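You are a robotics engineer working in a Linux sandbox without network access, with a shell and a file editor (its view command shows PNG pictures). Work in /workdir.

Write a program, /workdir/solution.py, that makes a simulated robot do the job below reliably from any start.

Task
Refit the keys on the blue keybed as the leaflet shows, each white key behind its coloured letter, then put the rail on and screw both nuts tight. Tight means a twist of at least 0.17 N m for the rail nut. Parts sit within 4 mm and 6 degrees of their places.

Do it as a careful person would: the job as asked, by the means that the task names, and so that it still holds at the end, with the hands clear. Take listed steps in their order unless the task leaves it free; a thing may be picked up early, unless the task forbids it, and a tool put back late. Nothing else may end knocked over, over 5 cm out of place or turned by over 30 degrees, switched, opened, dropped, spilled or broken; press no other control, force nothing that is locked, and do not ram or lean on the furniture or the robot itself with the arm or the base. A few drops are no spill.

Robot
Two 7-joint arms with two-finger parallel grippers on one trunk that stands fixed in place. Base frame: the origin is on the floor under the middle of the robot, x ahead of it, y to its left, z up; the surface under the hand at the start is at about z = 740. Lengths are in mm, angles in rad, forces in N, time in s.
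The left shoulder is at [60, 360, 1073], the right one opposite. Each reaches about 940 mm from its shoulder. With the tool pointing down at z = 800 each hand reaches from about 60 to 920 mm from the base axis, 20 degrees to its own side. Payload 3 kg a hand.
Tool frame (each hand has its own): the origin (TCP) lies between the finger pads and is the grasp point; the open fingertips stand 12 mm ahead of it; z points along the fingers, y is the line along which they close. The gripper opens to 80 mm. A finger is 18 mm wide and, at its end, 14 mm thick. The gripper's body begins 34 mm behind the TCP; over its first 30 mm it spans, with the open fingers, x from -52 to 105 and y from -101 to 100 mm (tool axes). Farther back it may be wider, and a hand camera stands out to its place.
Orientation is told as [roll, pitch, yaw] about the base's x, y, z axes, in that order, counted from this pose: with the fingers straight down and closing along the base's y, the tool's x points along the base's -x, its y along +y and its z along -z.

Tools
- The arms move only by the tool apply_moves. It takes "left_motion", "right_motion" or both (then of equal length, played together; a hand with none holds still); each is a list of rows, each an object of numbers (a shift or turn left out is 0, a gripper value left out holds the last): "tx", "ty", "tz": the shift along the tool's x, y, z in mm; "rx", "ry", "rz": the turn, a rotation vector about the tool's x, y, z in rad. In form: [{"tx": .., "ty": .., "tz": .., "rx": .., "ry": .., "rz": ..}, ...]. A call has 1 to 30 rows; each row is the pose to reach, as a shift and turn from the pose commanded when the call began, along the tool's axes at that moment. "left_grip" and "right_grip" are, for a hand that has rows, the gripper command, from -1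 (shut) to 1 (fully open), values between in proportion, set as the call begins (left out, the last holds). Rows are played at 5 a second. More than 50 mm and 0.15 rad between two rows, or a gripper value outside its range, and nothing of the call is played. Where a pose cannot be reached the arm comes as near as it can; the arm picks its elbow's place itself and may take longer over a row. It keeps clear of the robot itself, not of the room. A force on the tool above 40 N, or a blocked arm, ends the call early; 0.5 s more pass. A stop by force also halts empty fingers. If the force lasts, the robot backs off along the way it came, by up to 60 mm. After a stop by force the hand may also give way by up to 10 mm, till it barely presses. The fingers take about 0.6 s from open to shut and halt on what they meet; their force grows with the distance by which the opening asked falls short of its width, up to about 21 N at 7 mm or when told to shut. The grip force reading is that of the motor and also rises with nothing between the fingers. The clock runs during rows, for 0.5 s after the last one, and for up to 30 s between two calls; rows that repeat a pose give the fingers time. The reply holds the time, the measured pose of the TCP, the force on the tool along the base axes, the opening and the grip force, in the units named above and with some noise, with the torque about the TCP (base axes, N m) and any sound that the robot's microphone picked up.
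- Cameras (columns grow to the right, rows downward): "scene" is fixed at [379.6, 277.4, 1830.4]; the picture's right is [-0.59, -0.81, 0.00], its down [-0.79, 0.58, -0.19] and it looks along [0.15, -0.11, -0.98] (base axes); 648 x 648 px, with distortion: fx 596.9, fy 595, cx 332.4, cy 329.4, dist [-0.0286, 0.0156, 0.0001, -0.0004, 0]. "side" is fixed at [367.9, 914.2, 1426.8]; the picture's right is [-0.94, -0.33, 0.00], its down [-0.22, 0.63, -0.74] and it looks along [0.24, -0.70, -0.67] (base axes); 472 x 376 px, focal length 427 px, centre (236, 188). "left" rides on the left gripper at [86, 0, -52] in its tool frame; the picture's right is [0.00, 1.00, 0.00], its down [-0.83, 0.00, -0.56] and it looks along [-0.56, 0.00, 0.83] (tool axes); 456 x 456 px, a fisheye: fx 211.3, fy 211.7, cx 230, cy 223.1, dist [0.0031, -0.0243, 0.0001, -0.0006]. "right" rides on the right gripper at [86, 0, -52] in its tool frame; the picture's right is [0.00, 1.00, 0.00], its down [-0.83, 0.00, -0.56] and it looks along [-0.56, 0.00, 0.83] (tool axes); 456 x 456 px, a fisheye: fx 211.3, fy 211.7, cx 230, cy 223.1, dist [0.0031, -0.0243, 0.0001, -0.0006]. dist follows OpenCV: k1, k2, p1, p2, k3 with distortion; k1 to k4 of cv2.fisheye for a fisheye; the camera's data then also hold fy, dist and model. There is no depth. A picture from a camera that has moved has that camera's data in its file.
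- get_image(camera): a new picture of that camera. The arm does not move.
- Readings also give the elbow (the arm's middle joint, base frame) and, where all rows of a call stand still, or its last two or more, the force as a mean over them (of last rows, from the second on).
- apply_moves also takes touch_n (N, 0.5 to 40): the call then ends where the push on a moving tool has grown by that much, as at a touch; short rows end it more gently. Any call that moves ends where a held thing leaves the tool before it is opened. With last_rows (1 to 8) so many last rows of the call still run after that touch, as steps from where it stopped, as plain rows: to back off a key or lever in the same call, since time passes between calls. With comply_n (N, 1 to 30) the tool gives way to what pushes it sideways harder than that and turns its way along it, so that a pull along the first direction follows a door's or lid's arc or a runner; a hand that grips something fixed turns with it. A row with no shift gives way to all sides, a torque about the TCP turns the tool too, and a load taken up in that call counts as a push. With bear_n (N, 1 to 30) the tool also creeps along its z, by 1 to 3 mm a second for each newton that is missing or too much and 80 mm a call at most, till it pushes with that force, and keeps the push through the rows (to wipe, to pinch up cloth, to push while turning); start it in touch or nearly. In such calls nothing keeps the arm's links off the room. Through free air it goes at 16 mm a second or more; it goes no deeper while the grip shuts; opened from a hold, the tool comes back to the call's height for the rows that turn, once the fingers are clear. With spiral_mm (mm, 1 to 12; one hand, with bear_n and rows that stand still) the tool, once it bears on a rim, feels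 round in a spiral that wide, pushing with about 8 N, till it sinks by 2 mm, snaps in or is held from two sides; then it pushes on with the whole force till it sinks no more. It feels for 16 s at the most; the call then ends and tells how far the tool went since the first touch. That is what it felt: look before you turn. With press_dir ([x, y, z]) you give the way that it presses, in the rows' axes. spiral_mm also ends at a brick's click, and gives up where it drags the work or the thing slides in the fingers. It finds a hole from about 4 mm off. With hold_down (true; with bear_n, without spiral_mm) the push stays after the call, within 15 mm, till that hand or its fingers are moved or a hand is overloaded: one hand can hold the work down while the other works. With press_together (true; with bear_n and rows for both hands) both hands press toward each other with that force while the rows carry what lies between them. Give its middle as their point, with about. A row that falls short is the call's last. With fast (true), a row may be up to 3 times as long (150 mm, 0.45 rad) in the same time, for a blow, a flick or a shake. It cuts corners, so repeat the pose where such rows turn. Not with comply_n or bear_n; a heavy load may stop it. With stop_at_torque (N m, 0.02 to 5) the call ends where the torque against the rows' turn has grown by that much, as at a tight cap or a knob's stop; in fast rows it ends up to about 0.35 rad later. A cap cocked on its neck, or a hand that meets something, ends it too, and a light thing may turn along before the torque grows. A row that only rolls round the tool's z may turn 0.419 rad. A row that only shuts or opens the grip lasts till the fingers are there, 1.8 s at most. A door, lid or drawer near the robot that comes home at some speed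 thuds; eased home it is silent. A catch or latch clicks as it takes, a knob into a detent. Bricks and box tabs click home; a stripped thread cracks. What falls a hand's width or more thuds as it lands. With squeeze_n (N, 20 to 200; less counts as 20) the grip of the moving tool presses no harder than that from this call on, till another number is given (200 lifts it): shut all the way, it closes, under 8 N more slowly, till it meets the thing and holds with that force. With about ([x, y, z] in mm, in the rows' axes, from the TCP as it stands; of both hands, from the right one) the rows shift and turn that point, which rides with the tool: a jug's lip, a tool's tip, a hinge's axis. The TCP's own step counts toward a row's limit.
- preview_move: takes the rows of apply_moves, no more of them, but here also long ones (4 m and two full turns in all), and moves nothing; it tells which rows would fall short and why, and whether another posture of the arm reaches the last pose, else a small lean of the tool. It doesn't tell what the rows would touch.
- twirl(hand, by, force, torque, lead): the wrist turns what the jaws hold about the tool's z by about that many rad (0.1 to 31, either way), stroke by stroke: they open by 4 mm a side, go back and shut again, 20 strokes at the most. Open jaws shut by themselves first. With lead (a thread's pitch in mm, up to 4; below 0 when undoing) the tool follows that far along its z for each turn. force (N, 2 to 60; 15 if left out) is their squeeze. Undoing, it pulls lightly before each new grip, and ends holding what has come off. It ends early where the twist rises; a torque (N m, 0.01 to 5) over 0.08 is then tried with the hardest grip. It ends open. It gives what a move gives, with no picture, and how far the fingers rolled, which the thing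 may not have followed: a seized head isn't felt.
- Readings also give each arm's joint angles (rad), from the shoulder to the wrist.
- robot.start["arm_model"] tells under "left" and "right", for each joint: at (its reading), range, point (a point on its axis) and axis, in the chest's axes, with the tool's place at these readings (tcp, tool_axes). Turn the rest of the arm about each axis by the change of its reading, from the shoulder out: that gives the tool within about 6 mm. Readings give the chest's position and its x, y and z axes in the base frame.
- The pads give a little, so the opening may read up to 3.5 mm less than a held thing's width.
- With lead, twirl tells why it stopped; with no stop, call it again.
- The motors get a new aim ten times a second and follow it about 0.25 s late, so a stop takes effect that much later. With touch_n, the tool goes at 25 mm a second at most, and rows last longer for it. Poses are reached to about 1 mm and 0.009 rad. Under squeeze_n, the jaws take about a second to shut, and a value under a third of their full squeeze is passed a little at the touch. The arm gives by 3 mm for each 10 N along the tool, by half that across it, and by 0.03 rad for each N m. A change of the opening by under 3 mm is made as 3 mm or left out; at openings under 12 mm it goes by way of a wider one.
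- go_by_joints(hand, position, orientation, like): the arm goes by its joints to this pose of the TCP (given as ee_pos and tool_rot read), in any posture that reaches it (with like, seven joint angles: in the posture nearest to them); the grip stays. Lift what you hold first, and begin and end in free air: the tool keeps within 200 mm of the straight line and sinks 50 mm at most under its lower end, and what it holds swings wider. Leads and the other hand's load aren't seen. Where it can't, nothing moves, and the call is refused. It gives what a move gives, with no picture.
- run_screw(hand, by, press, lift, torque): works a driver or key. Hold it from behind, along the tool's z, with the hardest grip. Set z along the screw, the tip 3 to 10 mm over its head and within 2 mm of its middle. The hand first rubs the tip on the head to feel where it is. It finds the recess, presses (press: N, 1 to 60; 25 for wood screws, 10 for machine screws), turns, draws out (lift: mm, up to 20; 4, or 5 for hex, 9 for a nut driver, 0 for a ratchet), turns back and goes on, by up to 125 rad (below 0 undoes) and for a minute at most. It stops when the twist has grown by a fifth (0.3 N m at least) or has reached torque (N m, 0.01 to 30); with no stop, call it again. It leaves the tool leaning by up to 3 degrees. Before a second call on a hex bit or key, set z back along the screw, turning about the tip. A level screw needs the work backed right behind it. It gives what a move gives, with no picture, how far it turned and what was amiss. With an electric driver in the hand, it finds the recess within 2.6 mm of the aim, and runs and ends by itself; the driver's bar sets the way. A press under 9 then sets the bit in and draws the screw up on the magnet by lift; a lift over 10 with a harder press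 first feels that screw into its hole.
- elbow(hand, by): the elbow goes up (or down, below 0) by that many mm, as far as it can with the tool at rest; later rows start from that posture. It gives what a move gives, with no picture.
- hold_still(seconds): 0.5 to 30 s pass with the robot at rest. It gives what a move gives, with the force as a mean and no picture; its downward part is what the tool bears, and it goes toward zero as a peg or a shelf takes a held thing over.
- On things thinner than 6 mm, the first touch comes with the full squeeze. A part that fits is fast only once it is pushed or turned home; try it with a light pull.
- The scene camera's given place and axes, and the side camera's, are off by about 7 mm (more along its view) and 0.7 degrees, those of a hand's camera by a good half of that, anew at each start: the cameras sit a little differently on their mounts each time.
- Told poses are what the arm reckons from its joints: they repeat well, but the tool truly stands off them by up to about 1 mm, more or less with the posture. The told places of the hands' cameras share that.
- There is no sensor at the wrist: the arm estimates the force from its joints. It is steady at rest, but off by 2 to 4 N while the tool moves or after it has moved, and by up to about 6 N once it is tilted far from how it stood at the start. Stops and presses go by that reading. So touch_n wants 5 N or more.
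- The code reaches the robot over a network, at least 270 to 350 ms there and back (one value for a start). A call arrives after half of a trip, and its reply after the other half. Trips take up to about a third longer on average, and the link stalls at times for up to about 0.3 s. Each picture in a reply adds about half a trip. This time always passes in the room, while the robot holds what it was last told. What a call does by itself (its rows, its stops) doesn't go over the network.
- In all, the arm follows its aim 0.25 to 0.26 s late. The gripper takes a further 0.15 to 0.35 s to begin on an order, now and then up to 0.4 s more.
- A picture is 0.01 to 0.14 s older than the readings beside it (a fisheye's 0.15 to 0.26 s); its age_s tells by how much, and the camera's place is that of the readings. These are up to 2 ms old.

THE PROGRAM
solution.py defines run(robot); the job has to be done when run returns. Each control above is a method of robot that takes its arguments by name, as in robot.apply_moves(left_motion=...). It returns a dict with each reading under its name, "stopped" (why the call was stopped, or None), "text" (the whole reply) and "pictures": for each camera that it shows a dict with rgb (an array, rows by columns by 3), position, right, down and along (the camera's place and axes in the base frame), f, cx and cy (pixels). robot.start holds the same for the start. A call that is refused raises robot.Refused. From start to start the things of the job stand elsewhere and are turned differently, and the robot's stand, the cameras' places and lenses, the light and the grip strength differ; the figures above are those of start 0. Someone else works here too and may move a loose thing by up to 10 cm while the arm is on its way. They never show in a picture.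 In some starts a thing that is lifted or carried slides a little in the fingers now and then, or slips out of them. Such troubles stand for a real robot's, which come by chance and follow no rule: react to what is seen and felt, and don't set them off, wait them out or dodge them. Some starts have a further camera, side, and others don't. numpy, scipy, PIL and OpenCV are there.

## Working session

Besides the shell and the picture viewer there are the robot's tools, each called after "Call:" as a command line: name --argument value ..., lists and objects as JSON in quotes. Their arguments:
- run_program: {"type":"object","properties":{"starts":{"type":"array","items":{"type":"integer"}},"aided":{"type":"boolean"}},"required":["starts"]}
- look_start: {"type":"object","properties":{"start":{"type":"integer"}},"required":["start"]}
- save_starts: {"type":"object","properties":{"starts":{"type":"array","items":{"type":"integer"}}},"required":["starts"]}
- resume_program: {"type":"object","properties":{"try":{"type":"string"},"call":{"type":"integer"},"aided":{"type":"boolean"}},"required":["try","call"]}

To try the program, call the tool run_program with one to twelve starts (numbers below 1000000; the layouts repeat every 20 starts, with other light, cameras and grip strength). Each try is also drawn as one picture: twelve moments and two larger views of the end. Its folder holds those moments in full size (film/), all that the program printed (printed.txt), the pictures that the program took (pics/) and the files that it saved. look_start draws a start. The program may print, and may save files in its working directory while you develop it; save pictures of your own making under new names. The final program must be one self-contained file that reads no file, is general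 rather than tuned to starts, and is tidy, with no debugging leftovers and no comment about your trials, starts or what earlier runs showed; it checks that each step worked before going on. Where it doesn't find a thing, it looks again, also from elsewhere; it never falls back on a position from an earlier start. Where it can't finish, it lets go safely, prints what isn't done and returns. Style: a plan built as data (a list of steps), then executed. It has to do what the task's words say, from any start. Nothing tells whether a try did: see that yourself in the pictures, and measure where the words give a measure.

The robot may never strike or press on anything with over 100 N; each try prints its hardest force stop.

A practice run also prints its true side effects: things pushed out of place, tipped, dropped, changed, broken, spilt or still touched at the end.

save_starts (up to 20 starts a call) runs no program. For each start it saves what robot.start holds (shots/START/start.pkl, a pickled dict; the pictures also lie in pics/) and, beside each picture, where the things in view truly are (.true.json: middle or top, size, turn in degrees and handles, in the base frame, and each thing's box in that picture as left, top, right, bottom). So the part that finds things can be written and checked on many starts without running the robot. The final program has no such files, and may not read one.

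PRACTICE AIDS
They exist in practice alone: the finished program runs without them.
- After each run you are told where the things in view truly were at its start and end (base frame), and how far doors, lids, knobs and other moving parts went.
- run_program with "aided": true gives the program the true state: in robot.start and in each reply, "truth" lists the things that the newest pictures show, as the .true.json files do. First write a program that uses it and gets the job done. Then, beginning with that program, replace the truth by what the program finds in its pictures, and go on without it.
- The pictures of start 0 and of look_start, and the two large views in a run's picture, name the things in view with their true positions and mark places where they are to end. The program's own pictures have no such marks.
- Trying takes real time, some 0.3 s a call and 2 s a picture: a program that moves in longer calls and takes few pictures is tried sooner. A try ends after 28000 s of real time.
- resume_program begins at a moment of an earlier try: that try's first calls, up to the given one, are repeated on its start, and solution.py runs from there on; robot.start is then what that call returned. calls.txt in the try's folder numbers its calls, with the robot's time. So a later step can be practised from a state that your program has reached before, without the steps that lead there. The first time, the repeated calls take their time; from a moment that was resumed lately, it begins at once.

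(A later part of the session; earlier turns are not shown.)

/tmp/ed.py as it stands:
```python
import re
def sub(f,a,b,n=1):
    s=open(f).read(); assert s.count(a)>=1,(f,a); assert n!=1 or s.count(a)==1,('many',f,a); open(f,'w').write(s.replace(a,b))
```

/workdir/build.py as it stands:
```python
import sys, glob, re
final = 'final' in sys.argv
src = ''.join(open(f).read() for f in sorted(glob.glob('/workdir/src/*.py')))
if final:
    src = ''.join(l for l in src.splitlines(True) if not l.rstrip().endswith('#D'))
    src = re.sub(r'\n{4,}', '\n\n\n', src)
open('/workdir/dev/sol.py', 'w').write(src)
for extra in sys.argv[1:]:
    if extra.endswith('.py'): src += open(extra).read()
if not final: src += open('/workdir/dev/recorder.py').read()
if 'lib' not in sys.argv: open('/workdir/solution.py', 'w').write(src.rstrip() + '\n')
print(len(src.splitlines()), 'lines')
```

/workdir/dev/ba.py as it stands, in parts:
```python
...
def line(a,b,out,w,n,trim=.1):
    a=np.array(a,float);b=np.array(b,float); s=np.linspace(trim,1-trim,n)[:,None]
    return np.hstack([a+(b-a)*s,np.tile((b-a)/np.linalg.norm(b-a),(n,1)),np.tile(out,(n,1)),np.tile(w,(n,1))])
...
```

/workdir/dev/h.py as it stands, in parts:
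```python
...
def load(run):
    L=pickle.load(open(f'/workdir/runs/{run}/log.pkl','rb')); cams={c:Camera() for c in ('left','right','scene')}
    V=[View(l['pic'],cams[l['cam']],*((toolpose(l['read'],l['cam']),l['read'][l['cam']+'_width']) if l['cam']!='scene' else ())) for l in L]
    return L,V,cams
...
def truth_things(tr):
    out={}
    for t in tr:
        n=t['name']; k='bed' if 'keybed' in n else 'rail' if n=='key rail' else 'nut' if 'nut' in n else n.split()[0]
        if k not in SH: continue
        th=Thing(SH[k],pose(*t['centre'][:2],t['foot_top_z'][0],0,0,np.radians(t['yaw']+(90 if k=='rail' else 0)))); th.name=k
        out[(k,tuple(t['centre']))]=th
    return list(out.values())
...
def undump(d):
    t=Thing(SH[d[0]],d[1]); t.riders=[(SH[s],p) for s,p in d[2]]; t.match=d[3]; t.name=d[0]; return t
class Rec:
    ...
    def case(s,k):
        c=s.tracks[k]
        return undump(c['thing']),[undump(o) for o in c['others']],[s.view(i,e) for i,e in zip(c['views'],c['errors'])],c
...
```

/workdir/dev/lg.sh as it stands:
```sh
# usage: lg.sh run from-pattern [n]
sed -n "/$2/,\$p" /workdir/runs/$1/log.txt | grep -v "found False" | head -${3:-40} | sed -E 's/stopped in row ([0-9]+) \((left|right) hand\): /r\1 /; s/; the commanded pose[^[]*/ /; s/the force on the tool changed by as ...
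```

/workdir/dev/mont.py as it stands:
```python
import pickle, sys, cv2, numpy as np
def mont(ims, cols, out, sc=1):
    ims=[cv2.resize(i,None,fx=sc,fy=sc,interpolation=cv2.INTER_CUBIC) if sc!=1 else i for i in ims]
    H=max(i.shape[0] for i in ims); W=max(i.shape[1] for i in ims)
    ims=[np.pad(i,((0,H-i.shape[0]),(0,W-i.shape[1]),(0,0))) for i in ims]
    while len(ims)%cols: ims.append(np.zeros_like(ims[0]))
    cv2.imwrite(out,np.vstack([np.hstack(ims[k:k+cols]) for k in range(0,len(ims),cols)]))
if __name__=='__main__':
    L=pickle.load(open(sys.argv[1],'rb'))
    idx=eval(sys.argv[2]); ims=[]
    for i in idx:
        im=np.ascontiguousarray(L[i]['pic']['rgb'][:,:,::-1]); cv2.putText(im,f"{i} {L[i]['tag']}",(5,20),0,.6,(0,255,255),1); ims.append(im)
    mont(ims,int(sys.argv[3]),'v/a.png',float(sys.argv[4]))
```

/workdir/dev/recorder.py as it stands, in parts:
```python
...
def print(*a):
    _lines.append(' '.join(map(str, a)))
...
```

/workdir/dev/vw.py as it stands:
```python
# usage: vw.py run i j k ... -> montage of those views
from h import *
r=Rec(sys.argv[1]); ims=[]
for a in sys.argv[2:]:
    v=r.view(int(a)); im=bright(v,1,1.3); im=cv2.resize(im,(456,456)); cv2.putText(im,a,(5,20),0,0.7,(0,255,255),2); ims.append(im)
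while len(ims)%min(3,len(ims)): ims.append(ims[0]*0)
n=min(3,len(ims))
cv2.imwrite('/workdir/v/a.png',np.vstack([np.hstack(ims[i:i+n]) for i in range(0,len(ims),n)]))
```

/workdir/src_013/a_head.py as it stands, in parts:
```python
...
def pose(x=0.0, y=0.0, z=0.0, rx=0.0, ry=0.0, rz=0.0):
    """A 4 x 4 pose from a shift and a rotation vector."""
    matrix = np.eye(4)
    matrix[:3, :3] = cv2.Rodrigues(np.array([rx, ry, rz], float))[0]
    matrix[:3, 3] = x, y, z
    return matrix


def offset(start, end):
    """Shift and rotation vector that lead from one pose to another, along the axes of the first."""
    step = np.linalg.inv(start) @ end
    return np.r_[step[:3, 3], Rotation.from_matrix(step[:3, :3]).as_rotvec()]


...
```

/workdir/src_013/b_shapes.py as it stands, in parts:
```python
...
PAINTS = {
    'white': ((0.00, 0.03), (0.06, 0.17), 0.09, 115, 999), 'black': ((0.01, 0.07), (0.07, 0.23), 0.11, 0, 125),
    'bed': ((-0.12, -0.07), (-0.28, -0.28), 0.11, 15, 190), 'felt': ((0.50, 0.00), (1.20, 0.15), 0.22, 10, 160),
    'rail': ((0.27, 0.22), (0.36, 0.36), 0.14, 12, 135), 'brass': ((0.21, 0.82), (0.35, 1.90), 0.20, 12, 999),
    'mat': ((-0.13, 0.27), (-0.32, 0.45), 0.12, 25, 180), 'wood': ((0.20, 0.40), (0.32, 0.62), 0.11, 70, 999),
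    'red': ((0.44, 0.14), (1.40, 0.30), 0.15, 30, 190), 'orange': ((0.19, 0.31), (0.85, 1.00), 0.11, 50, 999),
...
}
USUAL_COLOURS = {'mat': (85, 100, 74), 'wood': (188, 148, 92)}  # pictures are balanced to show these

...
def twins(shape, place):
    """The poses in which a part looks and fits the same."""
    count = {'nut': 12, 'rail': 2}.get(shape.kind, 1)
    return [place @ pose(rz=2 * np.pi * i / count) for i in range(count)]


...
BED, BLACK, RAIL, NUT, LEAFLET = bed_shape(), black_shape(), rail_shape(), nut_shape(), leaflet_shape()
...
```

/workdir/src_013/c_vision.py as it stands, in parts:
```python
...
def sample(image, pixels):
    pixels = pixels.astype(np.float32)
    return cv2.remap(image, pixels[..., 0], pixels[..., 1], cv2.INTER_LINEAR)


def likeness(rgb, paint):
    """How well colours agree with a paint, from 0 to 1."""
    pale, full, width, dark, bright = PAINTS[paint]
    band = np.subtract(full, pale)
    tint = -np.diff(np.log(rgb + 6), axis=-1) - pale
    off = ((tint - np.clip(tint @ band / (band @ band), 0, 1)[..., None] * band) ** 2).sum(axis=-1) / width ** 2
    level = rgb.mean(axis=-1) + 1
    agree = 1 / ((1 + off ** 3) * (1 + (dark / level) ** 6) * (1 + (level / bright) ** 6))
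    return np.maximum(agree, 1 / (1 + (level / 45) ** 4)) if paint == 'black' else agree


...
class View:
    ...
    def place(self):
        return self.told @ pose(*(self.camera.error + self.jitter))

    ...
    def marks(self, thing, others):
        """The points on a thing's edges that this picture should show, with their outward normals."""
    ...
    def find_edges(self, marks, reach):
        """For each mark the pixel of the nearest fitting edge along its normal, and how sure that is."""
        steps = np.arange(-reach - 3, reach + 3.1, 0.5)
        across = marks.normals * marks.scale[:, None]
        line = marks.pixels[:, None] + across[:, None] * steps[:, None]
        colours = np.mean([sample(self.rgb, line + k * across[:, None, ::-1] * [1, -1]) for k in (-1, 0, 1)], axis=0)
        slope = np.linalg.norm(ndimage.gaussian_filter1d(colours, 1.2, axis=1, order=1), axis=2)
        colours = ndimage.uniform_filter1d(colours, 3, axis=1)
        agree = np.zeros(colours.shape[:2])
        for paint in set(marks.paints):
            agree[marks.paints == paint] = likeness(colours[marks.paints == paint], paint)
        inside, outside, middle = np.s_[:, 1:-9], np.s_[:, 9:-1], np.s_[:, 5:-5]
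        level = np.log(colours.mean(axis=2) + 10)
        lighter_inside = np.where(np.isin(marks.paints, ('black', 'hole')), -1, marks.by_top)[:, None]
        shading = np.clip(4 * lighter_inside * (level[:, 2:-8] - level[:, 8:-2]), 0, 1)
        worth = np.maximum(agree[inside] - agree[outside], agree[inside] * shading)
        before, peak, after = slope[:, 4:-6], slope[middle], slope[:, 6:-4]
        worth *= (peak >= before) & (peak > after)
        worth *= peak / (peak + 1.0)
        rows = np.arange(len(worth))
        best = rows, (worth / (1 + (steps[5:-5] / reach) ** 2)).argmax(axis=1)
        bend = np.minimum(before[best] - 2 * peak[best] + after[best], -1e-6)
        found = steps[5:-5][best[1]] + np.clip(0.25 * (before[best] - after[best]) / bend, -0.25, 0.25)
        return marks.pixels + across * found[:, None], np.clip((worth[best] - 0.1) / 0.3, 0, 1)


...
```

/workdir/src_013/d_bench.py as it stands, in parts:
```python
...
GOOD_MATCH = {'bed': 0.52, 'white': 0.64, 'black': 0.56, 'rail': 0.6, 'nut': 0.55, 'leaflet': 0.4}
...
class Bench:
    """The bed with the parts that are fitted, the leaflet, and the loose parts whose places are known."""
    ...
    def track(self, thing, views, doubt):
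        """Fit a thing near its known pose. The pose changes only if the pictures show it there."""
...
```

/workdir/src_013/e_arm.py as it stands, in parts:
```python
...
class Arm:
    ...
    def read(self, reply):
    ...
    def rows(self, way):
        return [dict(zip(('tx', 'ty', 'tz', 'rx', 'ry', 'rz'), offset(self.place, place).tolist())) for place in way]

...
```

View /workdir/v/a.png

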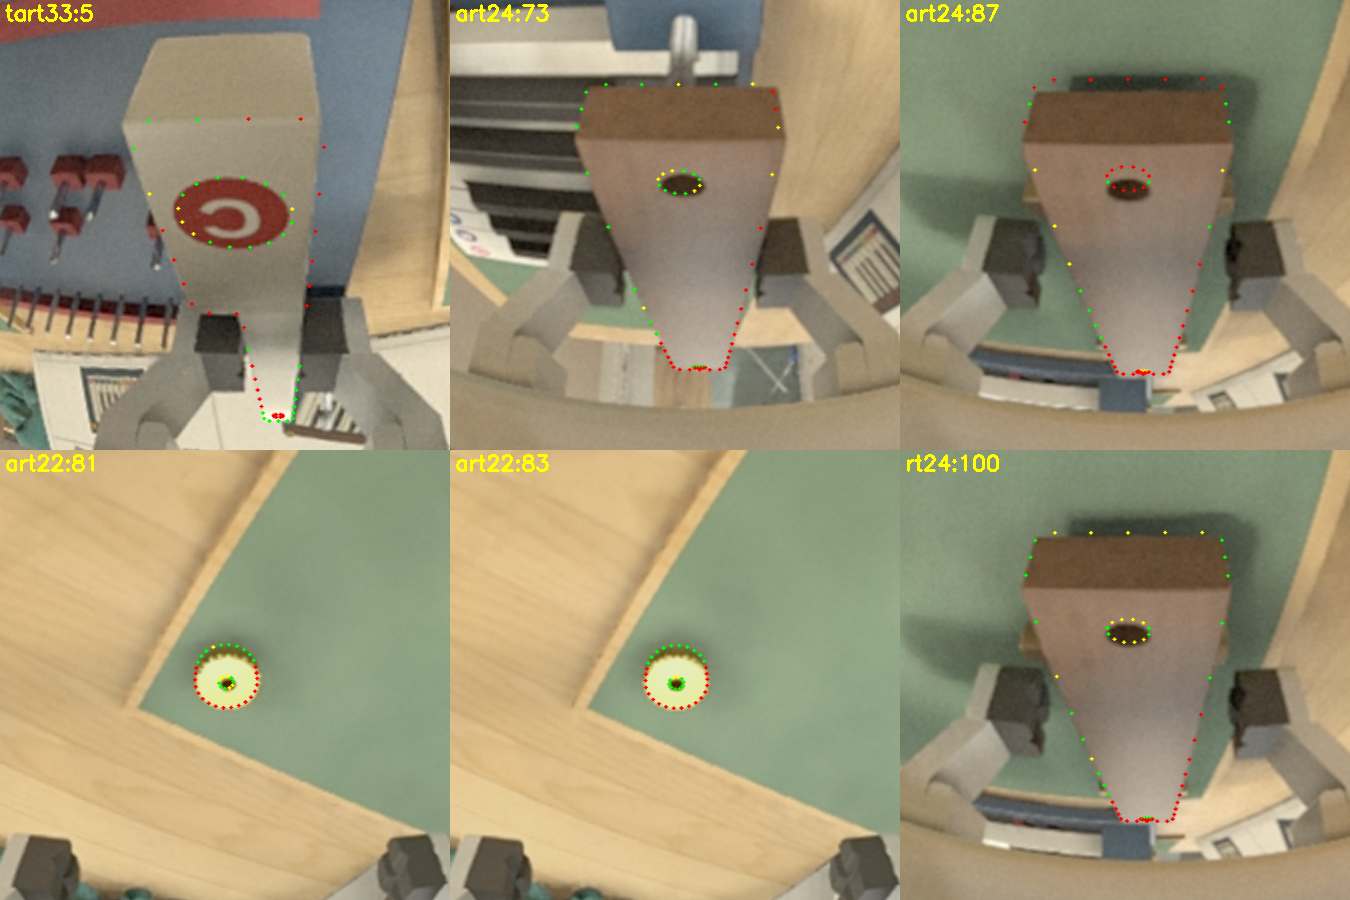

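```bash
cd /workdir/dev; cat t26.py; cat > t30.py <<'E'
# colours just inside the marks of truly placed things, per paint
from h import *
data={}
for run in sorted(glob.glob('/workdir/runs/01[13]_*/rec.pkl')):
    r=Rec(run.split('/')[-2])
    for k,c in enumerate(r.tracks):
        if len(c['views'])>3 or c['thing'][0] in('leaflet',): continue
        if not c['ok'] and c['after'][3]<0.42: continue
        t,others,V,c=r.case(k); t=undump(c['after'])
        for v,i in zip(V,c['views']):
            v.rgb=v.rgb/v.camera.gain*r.log['views'][i]['gain']
            m=v.marks(t,others)
            if not len(m.points): continue
            col=sample(cv2.blur(v.rgb,(2,2)),(m.pixels-m.normals*m.scale[:,None]*2.0)[None])[0]
            for p in set(m.paints):
                s=(m.paints==p)&(m.weights>.5); data.setdefault(p,[]).append(col[s])
pickle.dump({p:np.vstack(d) for p,d in data.items()},open('col2.pkl','wb'))
E
time python3 t30.py; cat > t31.py <<'E'
from h import *
D=pickle.load(open('col2.pkl','rb')); rows=[]
for p in ('white','black','rail','brass','bed'):
    c=D[p]; tint=-np.diff(np.log(c+6),axis=-1); lv=c.mean(1); ok=likeness(c,p)>.5
    a=np.full((300,300,3),255,np.uint8); b=a.copy()
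    def P(x,y): return int((x+.5)*250),int(299-(y+.4)*150)
    def Q(l,y): return int(l),int(299-(y+.4)*150)
    for v in np.arange(-.4,1.6,.2): cv2.line(a,P(-1,v),P(1,v),(220,)*3); cv2.line(a,P(v,-1),P(v,2),(220,)*3); cv2.line(b,Q(0,v),Q(300,v),(220,)*3)
    for v in range(0,300,50): cv2.line(b,Q(v,-1),Q(v,2),(220,)*3)
    cv2.line(a,P(0,-1),P(0,2),(0,0,0)); cv2.line(a,P(-1,0),P(1,0),(0,0,0)); cv2.line(b,Q(0,0),Q(300,0),(0,0,0))
    for i in np.random.default_rng(0).permutation(len(c))[:3000]:
        k=(0,140,0) if ok[i] else (0,0,255); cv2.circle(a,P(*tint[i]),0,k); cv2.circle(b,Q(lv[i],tint[i,1]),0,k)
    cv2.putText(a,f'{p} {ok.mean():.2f}',(5,20),0,.6,(255,0,0),1); rows.append(np.vstack([a,b]))
cv2.imwrite('/workdir/v/a.png',np.hstack(rows))
E
python3 t31.py
```

```text
# redo recorded single-view tracks with the present code; positives vs truth, and negatives (thing absent / shifted)
from h import *
import collections
S=collections.defaultdict(list)
def redo(r,k,change=None):
    t,others,V,c=r.case(k)
    b=Bench(); b.bed=next((o for o in others if o.shape is BED),t); b.loose=[o for o in others+[t] if o.shape not in (BED,LEAFLET)]
    if change: change(t,b)
    ok=b.track(t,V,c['doubt']); return t,ok,b
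kinds=sys.argv[1].split(',')
for run in sys.argv[2:]:
    r=Rec(run); cnt=collections.Counter()
    for k,c in enumerate(r.tracks):
        if len(c['views'])!=1: continue
        vv=r.log['views'][c['views'][0]]; tr=vv['truth']; name=c['thing'][0]; kind=undump(c['thing']).shape.kind
        if not tr or kind not in kinds: continue
        by=c['by']
        if kind=='bed': by='held' if vv['opening']<40 else 'open'
        if by=='pick' and vv['opening']<60: by='between'
        cnt[kind,by]+=1
        if cnt[kind,by]>(3 if kind in('white','bed','nut') else 9): continue
        T=[t for t in truth_things(tr) if t.name==name]
        if not T: continue
        p0=c['thing'][1]; t0=min(T,key=lambda t:np.linalg.norm(t.place[:3,3]-p0[:3,3])); d0=np.linalg.norm(t0.place[:3,3]-p0[:3,3])
        if d0<5:
            t,ok,b=redo(r,k); S[kind,by].append((t.match,ok,*offset(t0.place,t.place)[:3],run[9:],k))
        if kind=='black' and by=='see_seated':
            for n in BLACK_NOTES:
                bed=[undump(o) for o in c['others'] if o[0]=='bed'][0]; p=bed.place@PARTS[n].seat
                if min(np.linalg.norm(u.place[:3,3]-p[:3,3]) for u in T)>20 and 25<abs((np.linalg.inv(p)@vv['tool'])[0,3])<90:
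                    t,ok,b=redo(r,k,lambda t,b:setattr(t,'place',p)); S[kind,'EMPTY'].append((-t.match,not ok,*offset(p,t.place)[:3],run[9:],k))
for key,L in sorted(S.items()):
    a=np.array([l[:5] for l in L],float); ok=a[:,1]>0
    print(*key,len(L),'ok',ok.sum(),'match',np.percentile(a[:,0],[0,10,50]).round(2),'d',a[ok,2:].mean(0).round(1),a[ok,2:].std(0).round(1),[(l[5],l[6],round(float(l[0]),2)) for l in sorted(L)[:3]])
real	0m32.911s
user	0m30.698s
sys	0m1.606s
```

View /workdir/v/a.png

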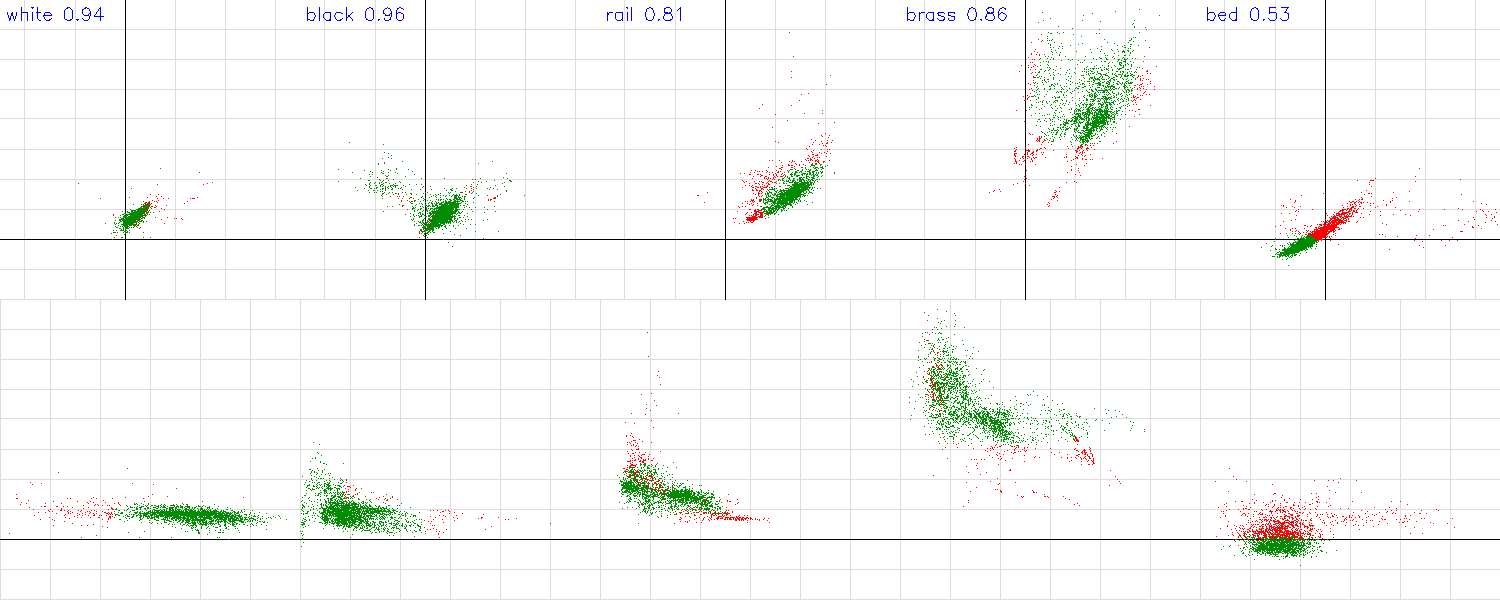

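```bash
cd /workdir/dev; cat > t32.py <<'E'
# benchmark of tracks: right vs wrong matches. usage: t32.py half
from h import *
import collections, sol
sol.print=lambda *a:None
half=int(sys.argv[1]); out=[]; rng=np.random.default_rng(half)
runs=sorted(glob.glob('/workdir/runs/01[3-9]_*/rec.pkl'))[half::2]
for run in runs:
    r=Rec(run.split('/')[-2]); cnt=collections.Counter()
    for k,c in enumerate(r.tracks):
        if len(c['views'])!=1 or c['thing'][0]=='leaflet': continue
        vv=r.log['views'][c['views'][0]]; tr=vv['truth']; name=c['thing'][0]; kind=undump(c['thing']).shape.kind; by=c['by']
        if not tr: continue
        if kind=='bed': by='held' if vv['opening']<40 else 'open'
        if by=='pick' and vv['opening']<60: by='between'
        cnt[kind,by]+=1
        if cnt[kind,by]>(2 if kind=='bed' else 3) and (c['after'][3]>.7 or cnt[kind,by,0]>2): continue
        cnt[kind,by,0]+=c['after'][3]<=.7
        t,others,V,c=r.case(k); v=V[0]; v.rgb=v.rgb/v.camera.gain*vv['gain']
        T=[u for u in truth_things(tr) if u.name==name]
        if kind=='nut' and by!='see_nut' or by=='see_held': T=[undump(c['after'])] if c['after'][3]>.4 else []
        if not T: continue
        p0=t.place; t0=min(T,key=lambda u:np.linalg.norm(u.place[:3,3]-p0[:3,3])); d0=np.linalg.norm(t0.place[:3,3]-p0[:3,3])
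        if kind=='nut' and d0>8: continue
        b=Bench(); b.bed=next((o for o in others if o.shape is BED),t); b.loose=[o for o in others+[t] if o.shape not in (BED,LEAFLET)]
        GOOD_MATCH[kind]=0
        for trial in range(1 if by in('see_held','see_nut') else 2):
            t.place=p0@pose(*rng.normal(size=3)*(10,14,0),rz=rng.normal()*.12) if trial else p0
            b.track(t,V,c['doubt']); off=min(np.abs(offset(u.place,tw)*[1,.6,.5,0,0,60*(kind!='nut')]).max() for u in T for tw in twins(t.shape,t.place))
            out.append((kind,by,trial,float(t.match),float(off),offset(t0.place,t.place)[:3],r.run[4:]+':'+str(k),d0))
pickle.dump(out,open(f'/tmp/b{half}.pkl','wb'))
E
cat > t32.sh <<'E'
cd /workdir; python3 build.py lib >/dev/null; cd dev; python3 t32.py 0 & python3 t32.py 1; wait; python3 - <<'P'
import pickle,numpy as np
np.set_printoptions(precision=2,suppress=True,linewidth=170)
O=sum((pickle.load(open(f'/tmp/b{h}.pkl','rb')) for h in(0,1)),[])
for key in sorted({o[:2] for o in O}):
    L=[o for o in O if o[:2]==key]; good=sorted((o for o in L if o[2]==0 and o[4]<3),key=lambda o:o[3]); bad=sorted((o for o in L if o[4]>=3.5),key=lambda o:-o[3])
    lost=sum(o[2]==0 and o[4]>=3 and o[7]<5 for o in L)
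    print(*key,len(good),'lost',lost,'right',np.array([o[3] for o in good[:3]+[good[len(good)//2]]]),good[0][6],'sd',np.std([o[5] for o in good],axis=0),'wrong',np.array([o[3] for o in bad[:3]]),np.array([o[4] for o in bad[:3]]))
P
E
time bash t32.sh
```

```text
bed held 26 lost 0 right [0.54 0.64 0.65 0.77] start27:122 sd [0.69 0.74 1.3 ] wrong [0.35 0.25 0.15] [ 6.66  5.59 11.59]
bed open 22 lost 0 right [0.59 0.67 0.69 0.75] start27:109 sd [0.76 0.71 1.09] wrong [0.26 0.17 0.16] [27.28  3.83  6.06]
black between 20 lost 1 right [0.64 0.65 0.68 0.84] start27:89 sd [0.56 1.05 1.32] wrong [0.69 0.64 0.64] [6.15 5.88 4.75]
black pick 17 lost 0 right [0.72 0.73 0.77 0.83] start24:50 sd [0.61 1.1  1.24] wrong [0.64 0.6  0.6 ] [ 7.58 11.55 10.28]
black see_held 21 lost 0 right [0.62 0.65 0.68 0.86] start27:72 sd [0. 0. 0.] wrong [] []
nut between 10 lost 0 right [0.65 0.66 0.7  0.89] start21:85 sd [0. 0. 0.] wrong [0.17 0.09] [11.81 12.17]
nut pick 13 lost 0 right [0.44 0.47 0.47 0.82] start22:81 sd [0.08 0.23 0.08] wrong [0.23 0.1  0.  ] [ 7.98 14.26 11.5 ]
nut see_held 8 lost 0 right [0.56 0.62 0.77 0.87] start20:92 sd [0. 0. 0.] wrong [] []
nut see_nut 10 lost 0 right [0.65 0.66 0.72 0.77] start27:129 sd [0.54 0.89 0.51] wrong [] []
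rail between 9 lost 0 right [0.51 0.56 0.57 0.61] start27:97 sd [0.34 0.86 0.97] wrong [0.39 0.39 0.32] [ 3.56  6.1  14.82]
rail pick 9 lost 0 right [0.82 0.86 0.89 0.93] start24:76 sd [0.32 0.57 0.82] wrong [0.55 0.55 0.5 ] [11.09 19.84  9.38]
rail see_held 8 lost 0 right [0.47 0.5  0.53 0.72] start24:78 sd [0.16 0.45 0.48] wrong [] []
white between 25 lost 0 right [0.59 0.79 0.8  0.98] start39:17 sd [0.63 0.71 1.19] wrong [0.52 0.46 0.46] [11.64 11.7  11.74]
white pick 24 lost 0 right [0.98 0.98 0.98 0.98] start34:1 sd [0.73 0.79 1.16] wrong [0.5  0.44 0.44] [11.4  10.51 10.29]
white see_held 24 lost 0 right [0.6  0.61 0.61 0.83] start33:15 sd [0.2  0.11 0.11] wrong [] []
real	0m30.301s
user	0m47.815s
sys	0m3.932s
```

```bash
cd /workdir; cat > /tmp/e1.py <<'E'
exec(open('/tmp/ed.py').read())
V='src/c_vision.py'
sub(V,'''def likeness(rgb, paint):
    """How well colours agree with a paint, from 0 to 1."""
    pale, full, width, dark, bright = PAINTS[paint]
''','''def likeness(rgb, paint, slack=1.0):
    """How well colours agree with a paint, from 0 to 1. Slack allows for deep shade and glare."""
    pale, full, width, dark, bright = PAINTS[paint]
    width, dark, bright = width * slack, dark / slack, bright * np.sqrt(slack)
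''')
sub(V,'''        agree = np.zeros(colours.shape[:2])
        for paint in set(marks.paints):
            agree[marks.paints == paint] = likeness(colours[marks.paints == paint], paint)
''','''        agree, allow = np.zeros((2,) + colours.shape[:2])
        for paint in set(marks.paints):
            own = marks.paints == paint
            agree[own], allow[own] = (likeness(colours[own], paint, slack) for slack in (1, SLACK.get(paint, 1)))
''')
sub(V,'''        worth = np.maximum(agree[inside] - agree[outside], agree[inside] * shading)
''','''        contrast = np.clip(4 * np.abs(np.log((colours[:, 2:-8] + 10) / (colours[:, 8:-2] + 10))).max(axis=2), 0, 1)
        worth = np.max([agree[inside] - agree[outside], agree[inside] * shading,
                        0.5 * (allow[inside] - agree[outside]) * contrast], axis=0)
''')
sub('src/a_head.py','''USUAL_COLOURS''','''SLACK = {'white': 1.9, 'rail': 1.9, 'brass': 1.9}  # for paints that shade or glare change most
USUAL_COLOURS''') if 'USUAL_COLOURS' in open('src/a_head.py').read() else sub('src/b_shapes.py','''USUAL_COLOURS''','''SLACK = {'white': 1.9, 'rail': 1.9, 'brass': 1.9}  # for paints that shade or glare change most
USUAL_COLOURS''')
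sub('src/b_shapes.py',"'rail': ((0.27, 0.22), (0.36, 0.36), 0.14, 12, 135), 'brass': ((0.21, 0.82), (0.35, 1.90), 0.20, 12, 999),","'rail': ((0.23, 0.22), (0.36, 0.40), 0.14, 12, 135), 'brass': ((0.15, 0.78), (0.32, 1.90), 0.21, 12, 999),")
E
python3 /tmp/e1.py; bash dev/t32.sh
```

```text
bed held 26 lost 0 right [0.5  0.65 0.67 0.77] start27:122 sd [0.68 0.74 1.3 ] wrong [0.38 0.25 0.16] [ 6.62  5.63 11.56]
bed open 22 lost 0 right [0.6  0.68 0.69 0.75] start27:109 sd [0.76 0.71 1.09] wrong [0.26 0.17 0.16] [27.28  3.83  6.06]
black between 20 lost 1 right [0.64 0.65 0.68 0.84] start27:89 sd [0.56 1.05 1.32] wrong [0.69 0.64 0.64] [6.15 5.88 4.75]
black pick 17 lost 0 right [0.72 0.73 0.77 0.83] start24:50 sd [0.61 1.1  1.24] wrong [0.64 0.6  0.6 ] [ 7.58 11.55 10.28]
black see_held 21 lost 0 right [0.62 0.65 0.68 0.86] start27:72 sd [0. 0. 0.] wrong [] []
nut between 10 lost 0 right [0.83 0.83 0.84 0.9 ] start20:91 sd [0.07 0.14 0.12] wrong [] []
nut pick 13 lost 0 right [0.78 0.81 0.86 0.9 ] start27:110 sd [0.11 0.2  0.13] wrong [0.27 0.12 0.09] [ 7.62 14.21 11.29]
nut see_held 8 lost 0 right [0.75 0.76 0.8  0.86] start22:78 sd [0.06 0.34 0.2 ] wrong [] []
nut see_nut 10 lost 0 right [0.71 0.71 0.79 0.81] start27:129 sd [0.54 0.88 0.53] wrong [] []
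rail between 9 lost 0 right [0.72 0.72 0.72 0.79] start27:103 sd [0.43 0.79 1.07] wrong [0.6  0.38 0.34] [ 5.28  4.95 14.81]
rail pick 9 lost 0 right [0.82 0.86 0.87 0.88] start24:76 sd [0.33 0.58 0.84] wrong [0.57 0.55] [11.09 19.99]
rail see_held 8 lost 0 right [0.62 0.65 0.67 0.78] start24:73 sd [0.2  0.47 0.67] wrong [] []
white between 25 lost 0 right [0.9  0.94 0.94 0.98] start39:17 sd [0.63 0.73 1.2 ] wrong [0.52 0.47 0.46] [11.64 11.78 11.74]
white pick 24 lost 0 right [0.98 0.98 0.98 0.98] start34:1 sd [0.73 0.79 1.16] wrong [0.5  0.44 0.44] [11.4  10.51 10.24]
white see_held 24 lost 0 right [0.69 0.7  0.78 0.84] start21:12 sd [0.2  0.07 0.12] wrong [] []
```

```bash
cd /workdir/dev; bash lg.sh 013_start27 "left nut tight 0" 22; echo; bash lg.sh 013_start34 "key G 0" 34; echo; grep -E "twirl|  nut" ../runs/013_start{20,21}/log.txt | cut -d: -f2- | cut -c1-120
```

```text
screw the left nut tight 0 759
 nut True 0.92 [-0.12 -0.11 0. 0 -0. 0. ]
 twirl 838 19.024 [0.2 1.8 -2.6] [0.11, -0.05, 0.06] []
 nut True 0.85 [-0.15 -0.3 -3.27 0 -0. 0. ]
 STOP left [463.7 259.9 825.3] the twist at the wrist rose to the torque asked for [0.8, 0.4, -1.0]
 twirl 932 18.85 [-1. -0.7 -3.1] [0.11, 0.15, -0.01] []
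 nut True 0.65 [-0.12 0 -6.06 0. 0. -0. ]
screw the right nut tight 0 942
 nut True 0.8 [0.27 -0.16 0 0. 0. -0. ]
 twirl 1022 19.548 [1.6 0.3 -4.2] [0.03, 0.06, -0.06] []
 SHORT left [11.16 12.43 0 -0. 0. 0.18] [646. 258. 854.] [-1.018, 1.569, 1.545, 1.944, -1.581, 1.545, -3.641]
 SHORT left [10.87 12.29 -0.27 -0. 0. 0.18] [645. 257. 854.] [-1.016, 1.569, 1.543, 1.944, -1.58, 1.546, -3.641]
 elbow [-1.014, 1.517, 1.515, 1.944, -1.541, 1.501, -3.641] 
 SHORT left [10.97 12.31 -0.37 -0. 0. 0.18] [645. 257. 854.] [-1.014, 1.517, 1.515, 1.944, -1.541, 1.501, -3.641]
screw the right nut tight: the left arm cannot reach its aim
screw the right nut tight 1 1029
 look again [582.945 195.184 739.037]
 SHORT left [29.36 132.24 -0.55 -0. 0. 0.37] [642. 256. 854.] [-1.021, 1.515, 1.515, 1.958, -1.541, 1.499, -3.643]
 SHORT left [30.72 120 -0.55 -0. 0. 0.35] [630. 253. 854.] [-1.037, 1.487, 1.503, 1.997, -1.524, 1.477, -3.643]
 elbow [-1.035, 1.487, 1.503, 1.997, -1.524, 1.477, -3.643] 
 SHORT left [31.31 114.9 -0.45 -0. 0. 0.34] [626. 252. 854.] [-1.045, 1.503, 1.511, 2.014, -1.536, 1.491, -3.643]
screw the right nut tight: the left arm cannot reach its aim

fit the white key G 0 218
 elbow [-0.328, -0.412, -0.199, 2.623, -0.105, 0.925, -0.45] 
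 pick left moved [-0.046 0.326 0.045 0 0 -0. ] match 0.98 hold [1.68 10. -23.5 0. 0. -1.57] spare 221
 between [-0.43 -0.041 0.188 0. 0.027 -0.001] 0.98
 held [-0.011 -0.206 0.513 0 -0. -0.001] 0.79 bed [0.558 0.065 0.445 0 0 0.001] 0.73
 down: rise 11.8 left [-0. -0.1 -0.4] z 799.5 F [-0.4, 0.2, -1.6]
 seated True (np.float64(0.98), 29, np.float64(1.0)) bed 0.69
fit the white key A 0 250
 pick left moved [0.785 -0.041 0.212 0. 0 -0. ] match 0.98 hold [-1.68 10. -23.5 0. 0. -1.57] spare 64
 between [0 -0.076 0.264 0 -0.014 -0.001] 0.98
 held [0.178 -0.049 0.196 0 0. -0.001] 0.8 bed [-0.363 0.224 0.059 -0. 0. 0.003] 0.74
 down: rise 11.0 left [0.7 -0.2 0.5] z 798.3 F [2.4, -4.8, -1.0]
 seated True (np.float64(0.95), 27, np.float64(1.2)) bed 0.55
fit the white key A: G seems to have come off its seat
fit the white key B 0 274
 look again [710.743 0.041 774.853]
 review: off G (np.float64(0.15), -39, np.float64(1.8))
 found True white [609. -245. 778.] 0.76 0.87
fit the white key G 1 288
 aside to [553.821 1.336 737.548] 0 quarters (1, np.float64(0.1890858538986684)) left [0. -83. -25.39 -0.43 0.43 1.53]
 elbow [0.017, -0.475, -0.545, 2.63, -0.298, 0.942, -0.3] 
fit the white key G: the part is not where it was
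fit the white key G 2 321
 look again [608.803 -244.767 778.191]
 found True white [843. -166. 779.] 0.82 0.74
 aside to [558.802 -7.181 737.548] 0 quarters (2, np.float64(-0.20966323235865314)) left [1.68 -16.6 -23.5 0. 0. 1.57]
fit the white key G: the part is not where it was
fit the white key G 3 353
 look again [842.765 -165.801 778.718]
fit the white key G: the part is not to be seen
fit the white key G 4 366
 look again None
 elbow [-0.059, -0.449, -0.468, 2.627, -0.243, 0.934, -0.342] 
 elbow [-0.084, -0.442, -0.447, 2.628, -0.227, 0.925, -0.358] 

  nut True 0.77 [ 0.01  0.04  0.08 -0.    0.   -0.  ]
  twirl 761 19.373 [-0.5  0.  -3.2] [-0.24, -0.04, -0.05] []
  nut True 0.77 [-0.05 -0.12 -3.14 -0.    0.    0.  ]
  twirl 850 18.762 [-0.5  0.2 -2.1] [0.1, -0.03, 0.17] []
  nut True 0.82 [ 0.1  -0.1  -6.1   0.01  0.   -0.  ]
  nut True 0.79 [ 0.34 -0.06 -0.08 -0.    0.    0.  ]
  twirl 935 19.548 [-1.2 -0.4 -3.3] [-0.29, 0.05, 0.09] []
  nut True 0.92 [ 0.67 -1.41 -2.48  0.   -0.04  0.01]
  twirl 1027 18.954 [-0.6 -0.5 -2.8] [-0.35, -0.09, 0.1] []
  nut True 0.81 [ 0.22 -0.17 -6.03  0.    0.   -0.  ]
  nut True 0.76 [-0.27 -0.09  0.52  0.   -0.    0.  ]
  twirl 708 19.199 [ 0.3  1.3 -2. ] [0.05, 0.01, 0.1] []
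  nut True 0.88 [-0.27 -0.18 -2.69  0.    0.    0.  ]
  twirl 790 19.199 [ 0.9  0.6 -1.8] [0.05, 0.0, 0.06] []
  nut True 0.72 [-0.18 -0.11 -5.39 -0.    0.    0.  ]
  twirl 877 16.074 [0.5 2.1 2.7] [-0.05, 0.08, 0.02] []
  nut True 0.78 [-0.49 -0.2  -5.57  0.01 -0.   -0.  ]
  twirl 957 8.727 [-0.4  1.3  0.5] [0.02, -0.11, -0.14] []
  nut True 0.66 [-0.34 -0.16 -5.58  0.   -0.   -0.  ]
  nut True 0.88 [ 0.16 -0.07 -0.15 -0.    0.   -0.  ]
  twirl 1034 19.373 [-0.5  0.5 -0.8] [0.03, 0.09, 0.0] []
  nut True 0.84 [ 0.4  -0.18 -3.39 -0.    0.   -0.  ]
  twirl 1116 19.373 [-0.6  0.9 -2.4] [0.13, -0.08, -0.02] []
  nut True 0.85 [ 0.23 -0.27 -6.42  0.01 -0.    0.  ]
  twirl 1151 1.536 [ 0.   0.5 -0. ] [0.15, -0.01, -0.02] []
  nut True 0.87 [ 0.3  -0.16 -6.47  0.    0.   -0.  ]
```

```bash
cd /workdir/dev; python3 vw.py 013_start34 37 38 40 41 42 43
```

```text
(no output)
```

View /workdir/v/a.png

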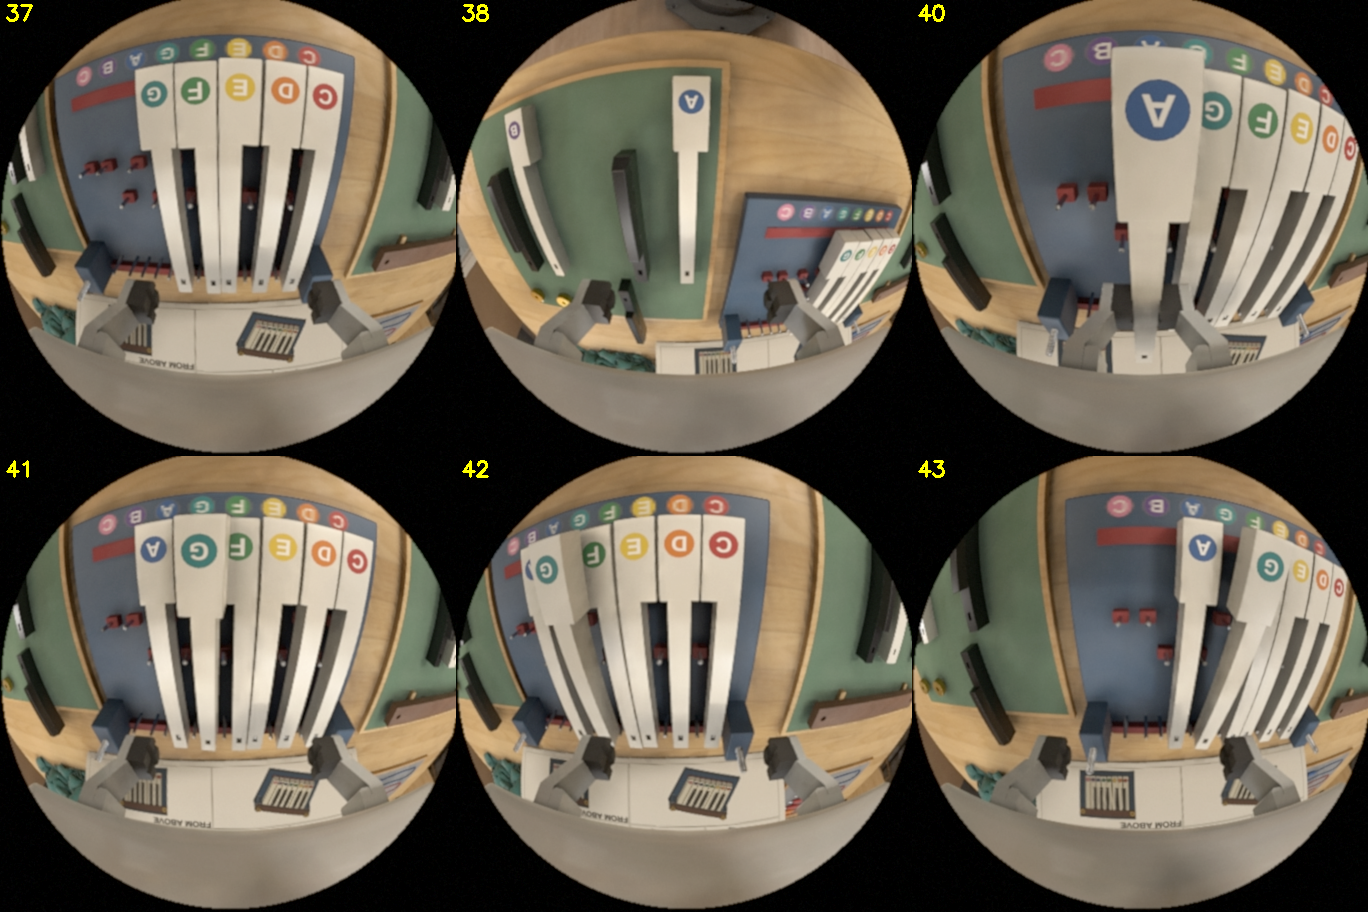

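```bash
cd /workdir; grep -hE "STOP|twirl" runs/013_start21/log.txt | tail -9 | cut -c1-200; grep -hE "STOP|twirl" runs/013_start20/log.txt | tail -6 | cut -c1-200; grep twirl runs/013_start21/calls.txt | head -3; grep -h "^survey" runs/013*/log.txt | cut -c1-32 | tr '\n' ' '; cat runs/005_start19/printed.txt | cut -c1-420 | tail -12; bash dev/lg.sh 013_start20 "G sharp 0" 28
```

```text
  STOP right [791.4  74.  834.1] stopped in row 2 (right hand): the force on the tool changed by as much as was asked; the commanded pose now lies on the row's line, as far along as the tool got [-3.9
  twirl 708 19.199 [ 0.3  1.3 -2. ] [0.05, 0.01, 0.1] []
  twirl 790 19.199 [ 0.9  0.6 -1.8] [0.05, 0.0, 0.06] []
  twirl 877 16.074 [0.5 2.1 2.7] [-0.05, 0.08, 0.02] []
  twirl 957 8.727 [-0.4  1.3  0.5] [0.02, -0.11, -0.14] []
  twirl 1034 19.373 [-0.5  0.5 -0.8] [0.03, 0.09, 0.0] []
  twirl 1116 19.373 [-0.6  0.9 -2.4] [0.13, -0.08, -0.02] []
  STOP left [792.6  74.8 826.4] the twist at the wrist rose to the torque asked for [-0.2, -1.0, -1.5]
  twirl 1151 1.536 [ 0.   0.5 -0. ] [0.15, -0.01, -0.02] []
  twirl 761 19.373 [-0.5  0.  -3.2] [-0.24, -0.04, -0.05] []
  STOP left [778.8 242.6 827.6] the twist at the wrist rose to the torque asked for [0.2, 0.3, 2.0]
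  twirl 850 18.762 [-0.5  0.2 -2.1] [0.1, -0.03, 0.17] []
  twirl 935 19.548 [-1.2 -0.4 -3.3] [-0.29, 0.05, 0.09] []
  STOP left [762.6  26.  827.5] the twist at the wrist rose to the torque asked for [-1.2, 3.8, 0.8]
  twirl 1027 18.954 [-0.6 -0.5 -2.8] [-0.35, -0.09, 0.1] []
352 708.0 s twirl
362 789.9 s twirl
372 877.0 s twirl
survey [690.3 140.7 739.7] -1.63 survey [748.7 194.3 739.5] -1.65 survey [650.7   0.5 738.8] -1.67 survey [749.2 -14.1 740.5] -1.61 survey [585.8 198.3 738.2] 0.135 survey [739.1 110.5 738.8] -1.61 survey [704.5  34.4 737. ] -1.56 survey [600.3 148.6 737.4] -1.69 [{'name': 'rail nut', 'centre': [668.0, 31.0, 823.0], 'size': [24.0, 24.0, 14.0], 'yaw': 77.0, 'tilt': 0, 'foot_top_z': [816.0, 830.0]}]
['clock: 201.0', 'right_ee_pos: [668.8, 31.2, 830.4]', 'right_tool_rot: [0.01, 0.0, -0.916]', 'right_force: [0.7, -0.1, 1.5]', 'right_mean force: [0.68, -0.25, 1.46]', 'right_torque: [0.13, 0.02, 0.05]', 'right_width: 37.5', 'right_finger_force: 0.1', 'right_joint angles: [0.663, 0.834, -0.117, 1.454, 0.115, 0.85, 1.424]', 'fingers rolled: 6.301', 'strokes: 3']
[{'name': 'rail nut', 'centre': [668.0, 31.0, 822.0], 'size': [24.0, 24.0, 14.0], 'yaw': 74.0, 'tilt': 0, 'foot_top_z': [815.0, 829.0]}]
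['clock: 251.3', 'right_ee_pos: [668.9, 30.7, 829.7]', 'right_tool_rot: [0.014, 0.002, -0.953]', 'right_force: [-1.7, 0.9, 0.5]', 'right_mean force: [-2.03, 0.98, 0.29]', 'right_torque: [-0.06, -0.09, 0.04]', 'right_width: 37.3', 'right_finger_force: 0.0', 'right_joint angles: [0.67, 0.834, -0.127, 1.456, 0.129, 0.846, 1.454]', 'fingers rolled: 12.601', 'strokes: 5']
[{'name': 'rail nut', 'centre': [668.0, 31.0, 820.0], 'size': [24.0, 24.0, 14.0], 'yaw': 67.0, 'tilt': 0, 'foot_top_z': [813.0, 827.0]}]
['clock: 321.3', 'right_ee_pos: [669.0, 30.7, 827.6]', 'right_tool_rot: [0.011, -0.011, -0.192]', 'right_force: [-0.5, 0.5, -1.7]', 'right_mean force: [-0.58, 0.49, -1.65]', 'right_torque: [-0.02, -0.1, -0.01]', 'right_width: 36.5', 'right_finger_force: 0.0', 'right_joint angles: [0.564, 0.834, 0.009, 1.456, -0.009, 0.836, 0.768]', 'fingers rolled: 15.638', 'strokes: 7', 'stopped: the twist at the wrist rose to the t
[{'name': 'rail nut', 'centre': [669.0, 31.0, 818.0], 'size': [24.0, 24.0, 14.0], 'yaw': -121.0, 'tilt': 0, 'foot_top_z': [811.0, 825.0]}]
['clock: 360.0', 'right_ee_pos: [668.9, 30.4, 827.8]', 'right_tool_rot: [-0.011, -0.01, 1.366]', 'right_force: [-0.3, -1.0, -0.1]', 'right_mean force: [-0.21, -1.01, -0.12]', 'right_torque: [0.12, -0.13, -0.03]', 'right_width: 35.4', 'right_finger_force: 0.1', 'right_joint angles: [0.344, 0.859, 0.29, 1.45, -0.288, 0.859, -0.642]', 'fingers rolled: 4.992', 'strokes: 4', 'stopped: the twist at the wrist rose to the to
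[{'name': 'rail nut', 'centre': [669.0, 31.0, 818.0], 'size': [24.0, 24.0, 14.0], 'yaw': -122.0, 'tilt': 0, 'foot_top_z': [811.0, 825.0]}]
['clock: 387.5', 'right_ee_pos: [668.5, 30.3, 827.5]', 'right_tool_rot: [-0.007, -0.009, 1.353]', 'right_force: [-1.0, 0.9, 2.0]', 'right_mean force: [-0.91, 1.02, 2.13]', 'right_torque: [-0.05, -0.25, -0.13]', 'right_width: 35.4', 'right_finger_force: 0.0', 'right_joint angles: [0.346, 0.859, 0.286, 1.45, -0.284, 0.862, -0.632]', 'fingers rolled: 3.438', 'strokes: 4', 'stopped: the twist at the wrist rose to the tor
[{'name': 'rail nut', 'centre': [668.0, 31.0, 818.0], 'size': [24.0, 24.0, 14.0], 'yaw': -123.0, 'tilt': 0, 'foot_top_z': [811.0, 825.0]}]
right go [668.5  31.7 890. ] err [-0.5  0.2 -0.4] [-0.004 -0.005 -0.002] F [0.1, -0.6, 2.2] w 35.4 0.0 None [] t 391.1 2.4
fit the black key G sharp 0 410
 elbow [-0.129, -0.435, -0.401, 2.627, -0.204, 0.929, -0.377] 
 pick right moved [-0.419 0.422 0.218 0 0 0.005] match 0.77 hold [0. -45. -34.85 0 0 -1.57] spare 55
 STOP right [779.8 -141.5 799.2] r4 touch [-1.2, -1.6, 1.9]
 between [-0.135 0.479 0.041 0. 0 -0.002] 0.77
fit the black key G sharp: the fingers met something beside the part
fit the black key G sharp 1 425
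 look again [780.649 -95.058 748.758]
 pick right moved [0.168 0.501 -0.215 0 0 0.003] match 0.96 hold [0. -45. -34.85 0 0 -1.57] spare 173
 between [-0.191 0.606 0.22 0 0 0. ] 0.81
 held [0.503 -1.148 0.89 0 0 0.002] 0.92 bed [-0.052 -0.897 0.331 0 0 -0. ] 0.87
 down: rise 12.7 left [0.6 -0. 0.8] z 812.8 F [-2.1, 1.9, 1.4]
 seated None (np.float64(0.0), 0, np.float64(0.0)) bed 0.89
fit the black key G sharp: the part is not seen to sit on its seat
fit the black key G sharp 2 463
 look again [720.597 115.755 779.573]
 elbow [-0.367, -0.401, -0.162, 2.627, -0.079, 0.918, -0.466] 
 review: on G sharp (np.float64(0.84), 8, np.float64(1.3))
fit the black key A sharp 0 477
 elbow [-0.342, -0.401, -0.185, 2.618, -0.098, 0.923, -0.459] 
 pick right moved [-0.064 0.366 0.391 0 0 0.004] match 0.85 hold [0. -45. -34.1 0. 0. -1.57] spare 49
 between [-0.258 0.036 0.022 0 0 -0.004] 0.65
 held [0.419 0.83 0.214 0 0 -0.001] 0.8 bed [-0.086 -0.596 0.476 0 -0. 0.001] 0.86
 down: rise 10.5 left [-0.4 -0.3 -0.1] z 812.7 F [-1.1, 0.7, 1.8]
 seated None (np.float64(0.0), 0, np.float64(0.0)) bed 0.86
fit the black key A sharp: the part is not seen to sit on its seat
fit the black key A sharp 1 512
 look again [719.862 88.687 778.098]
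```

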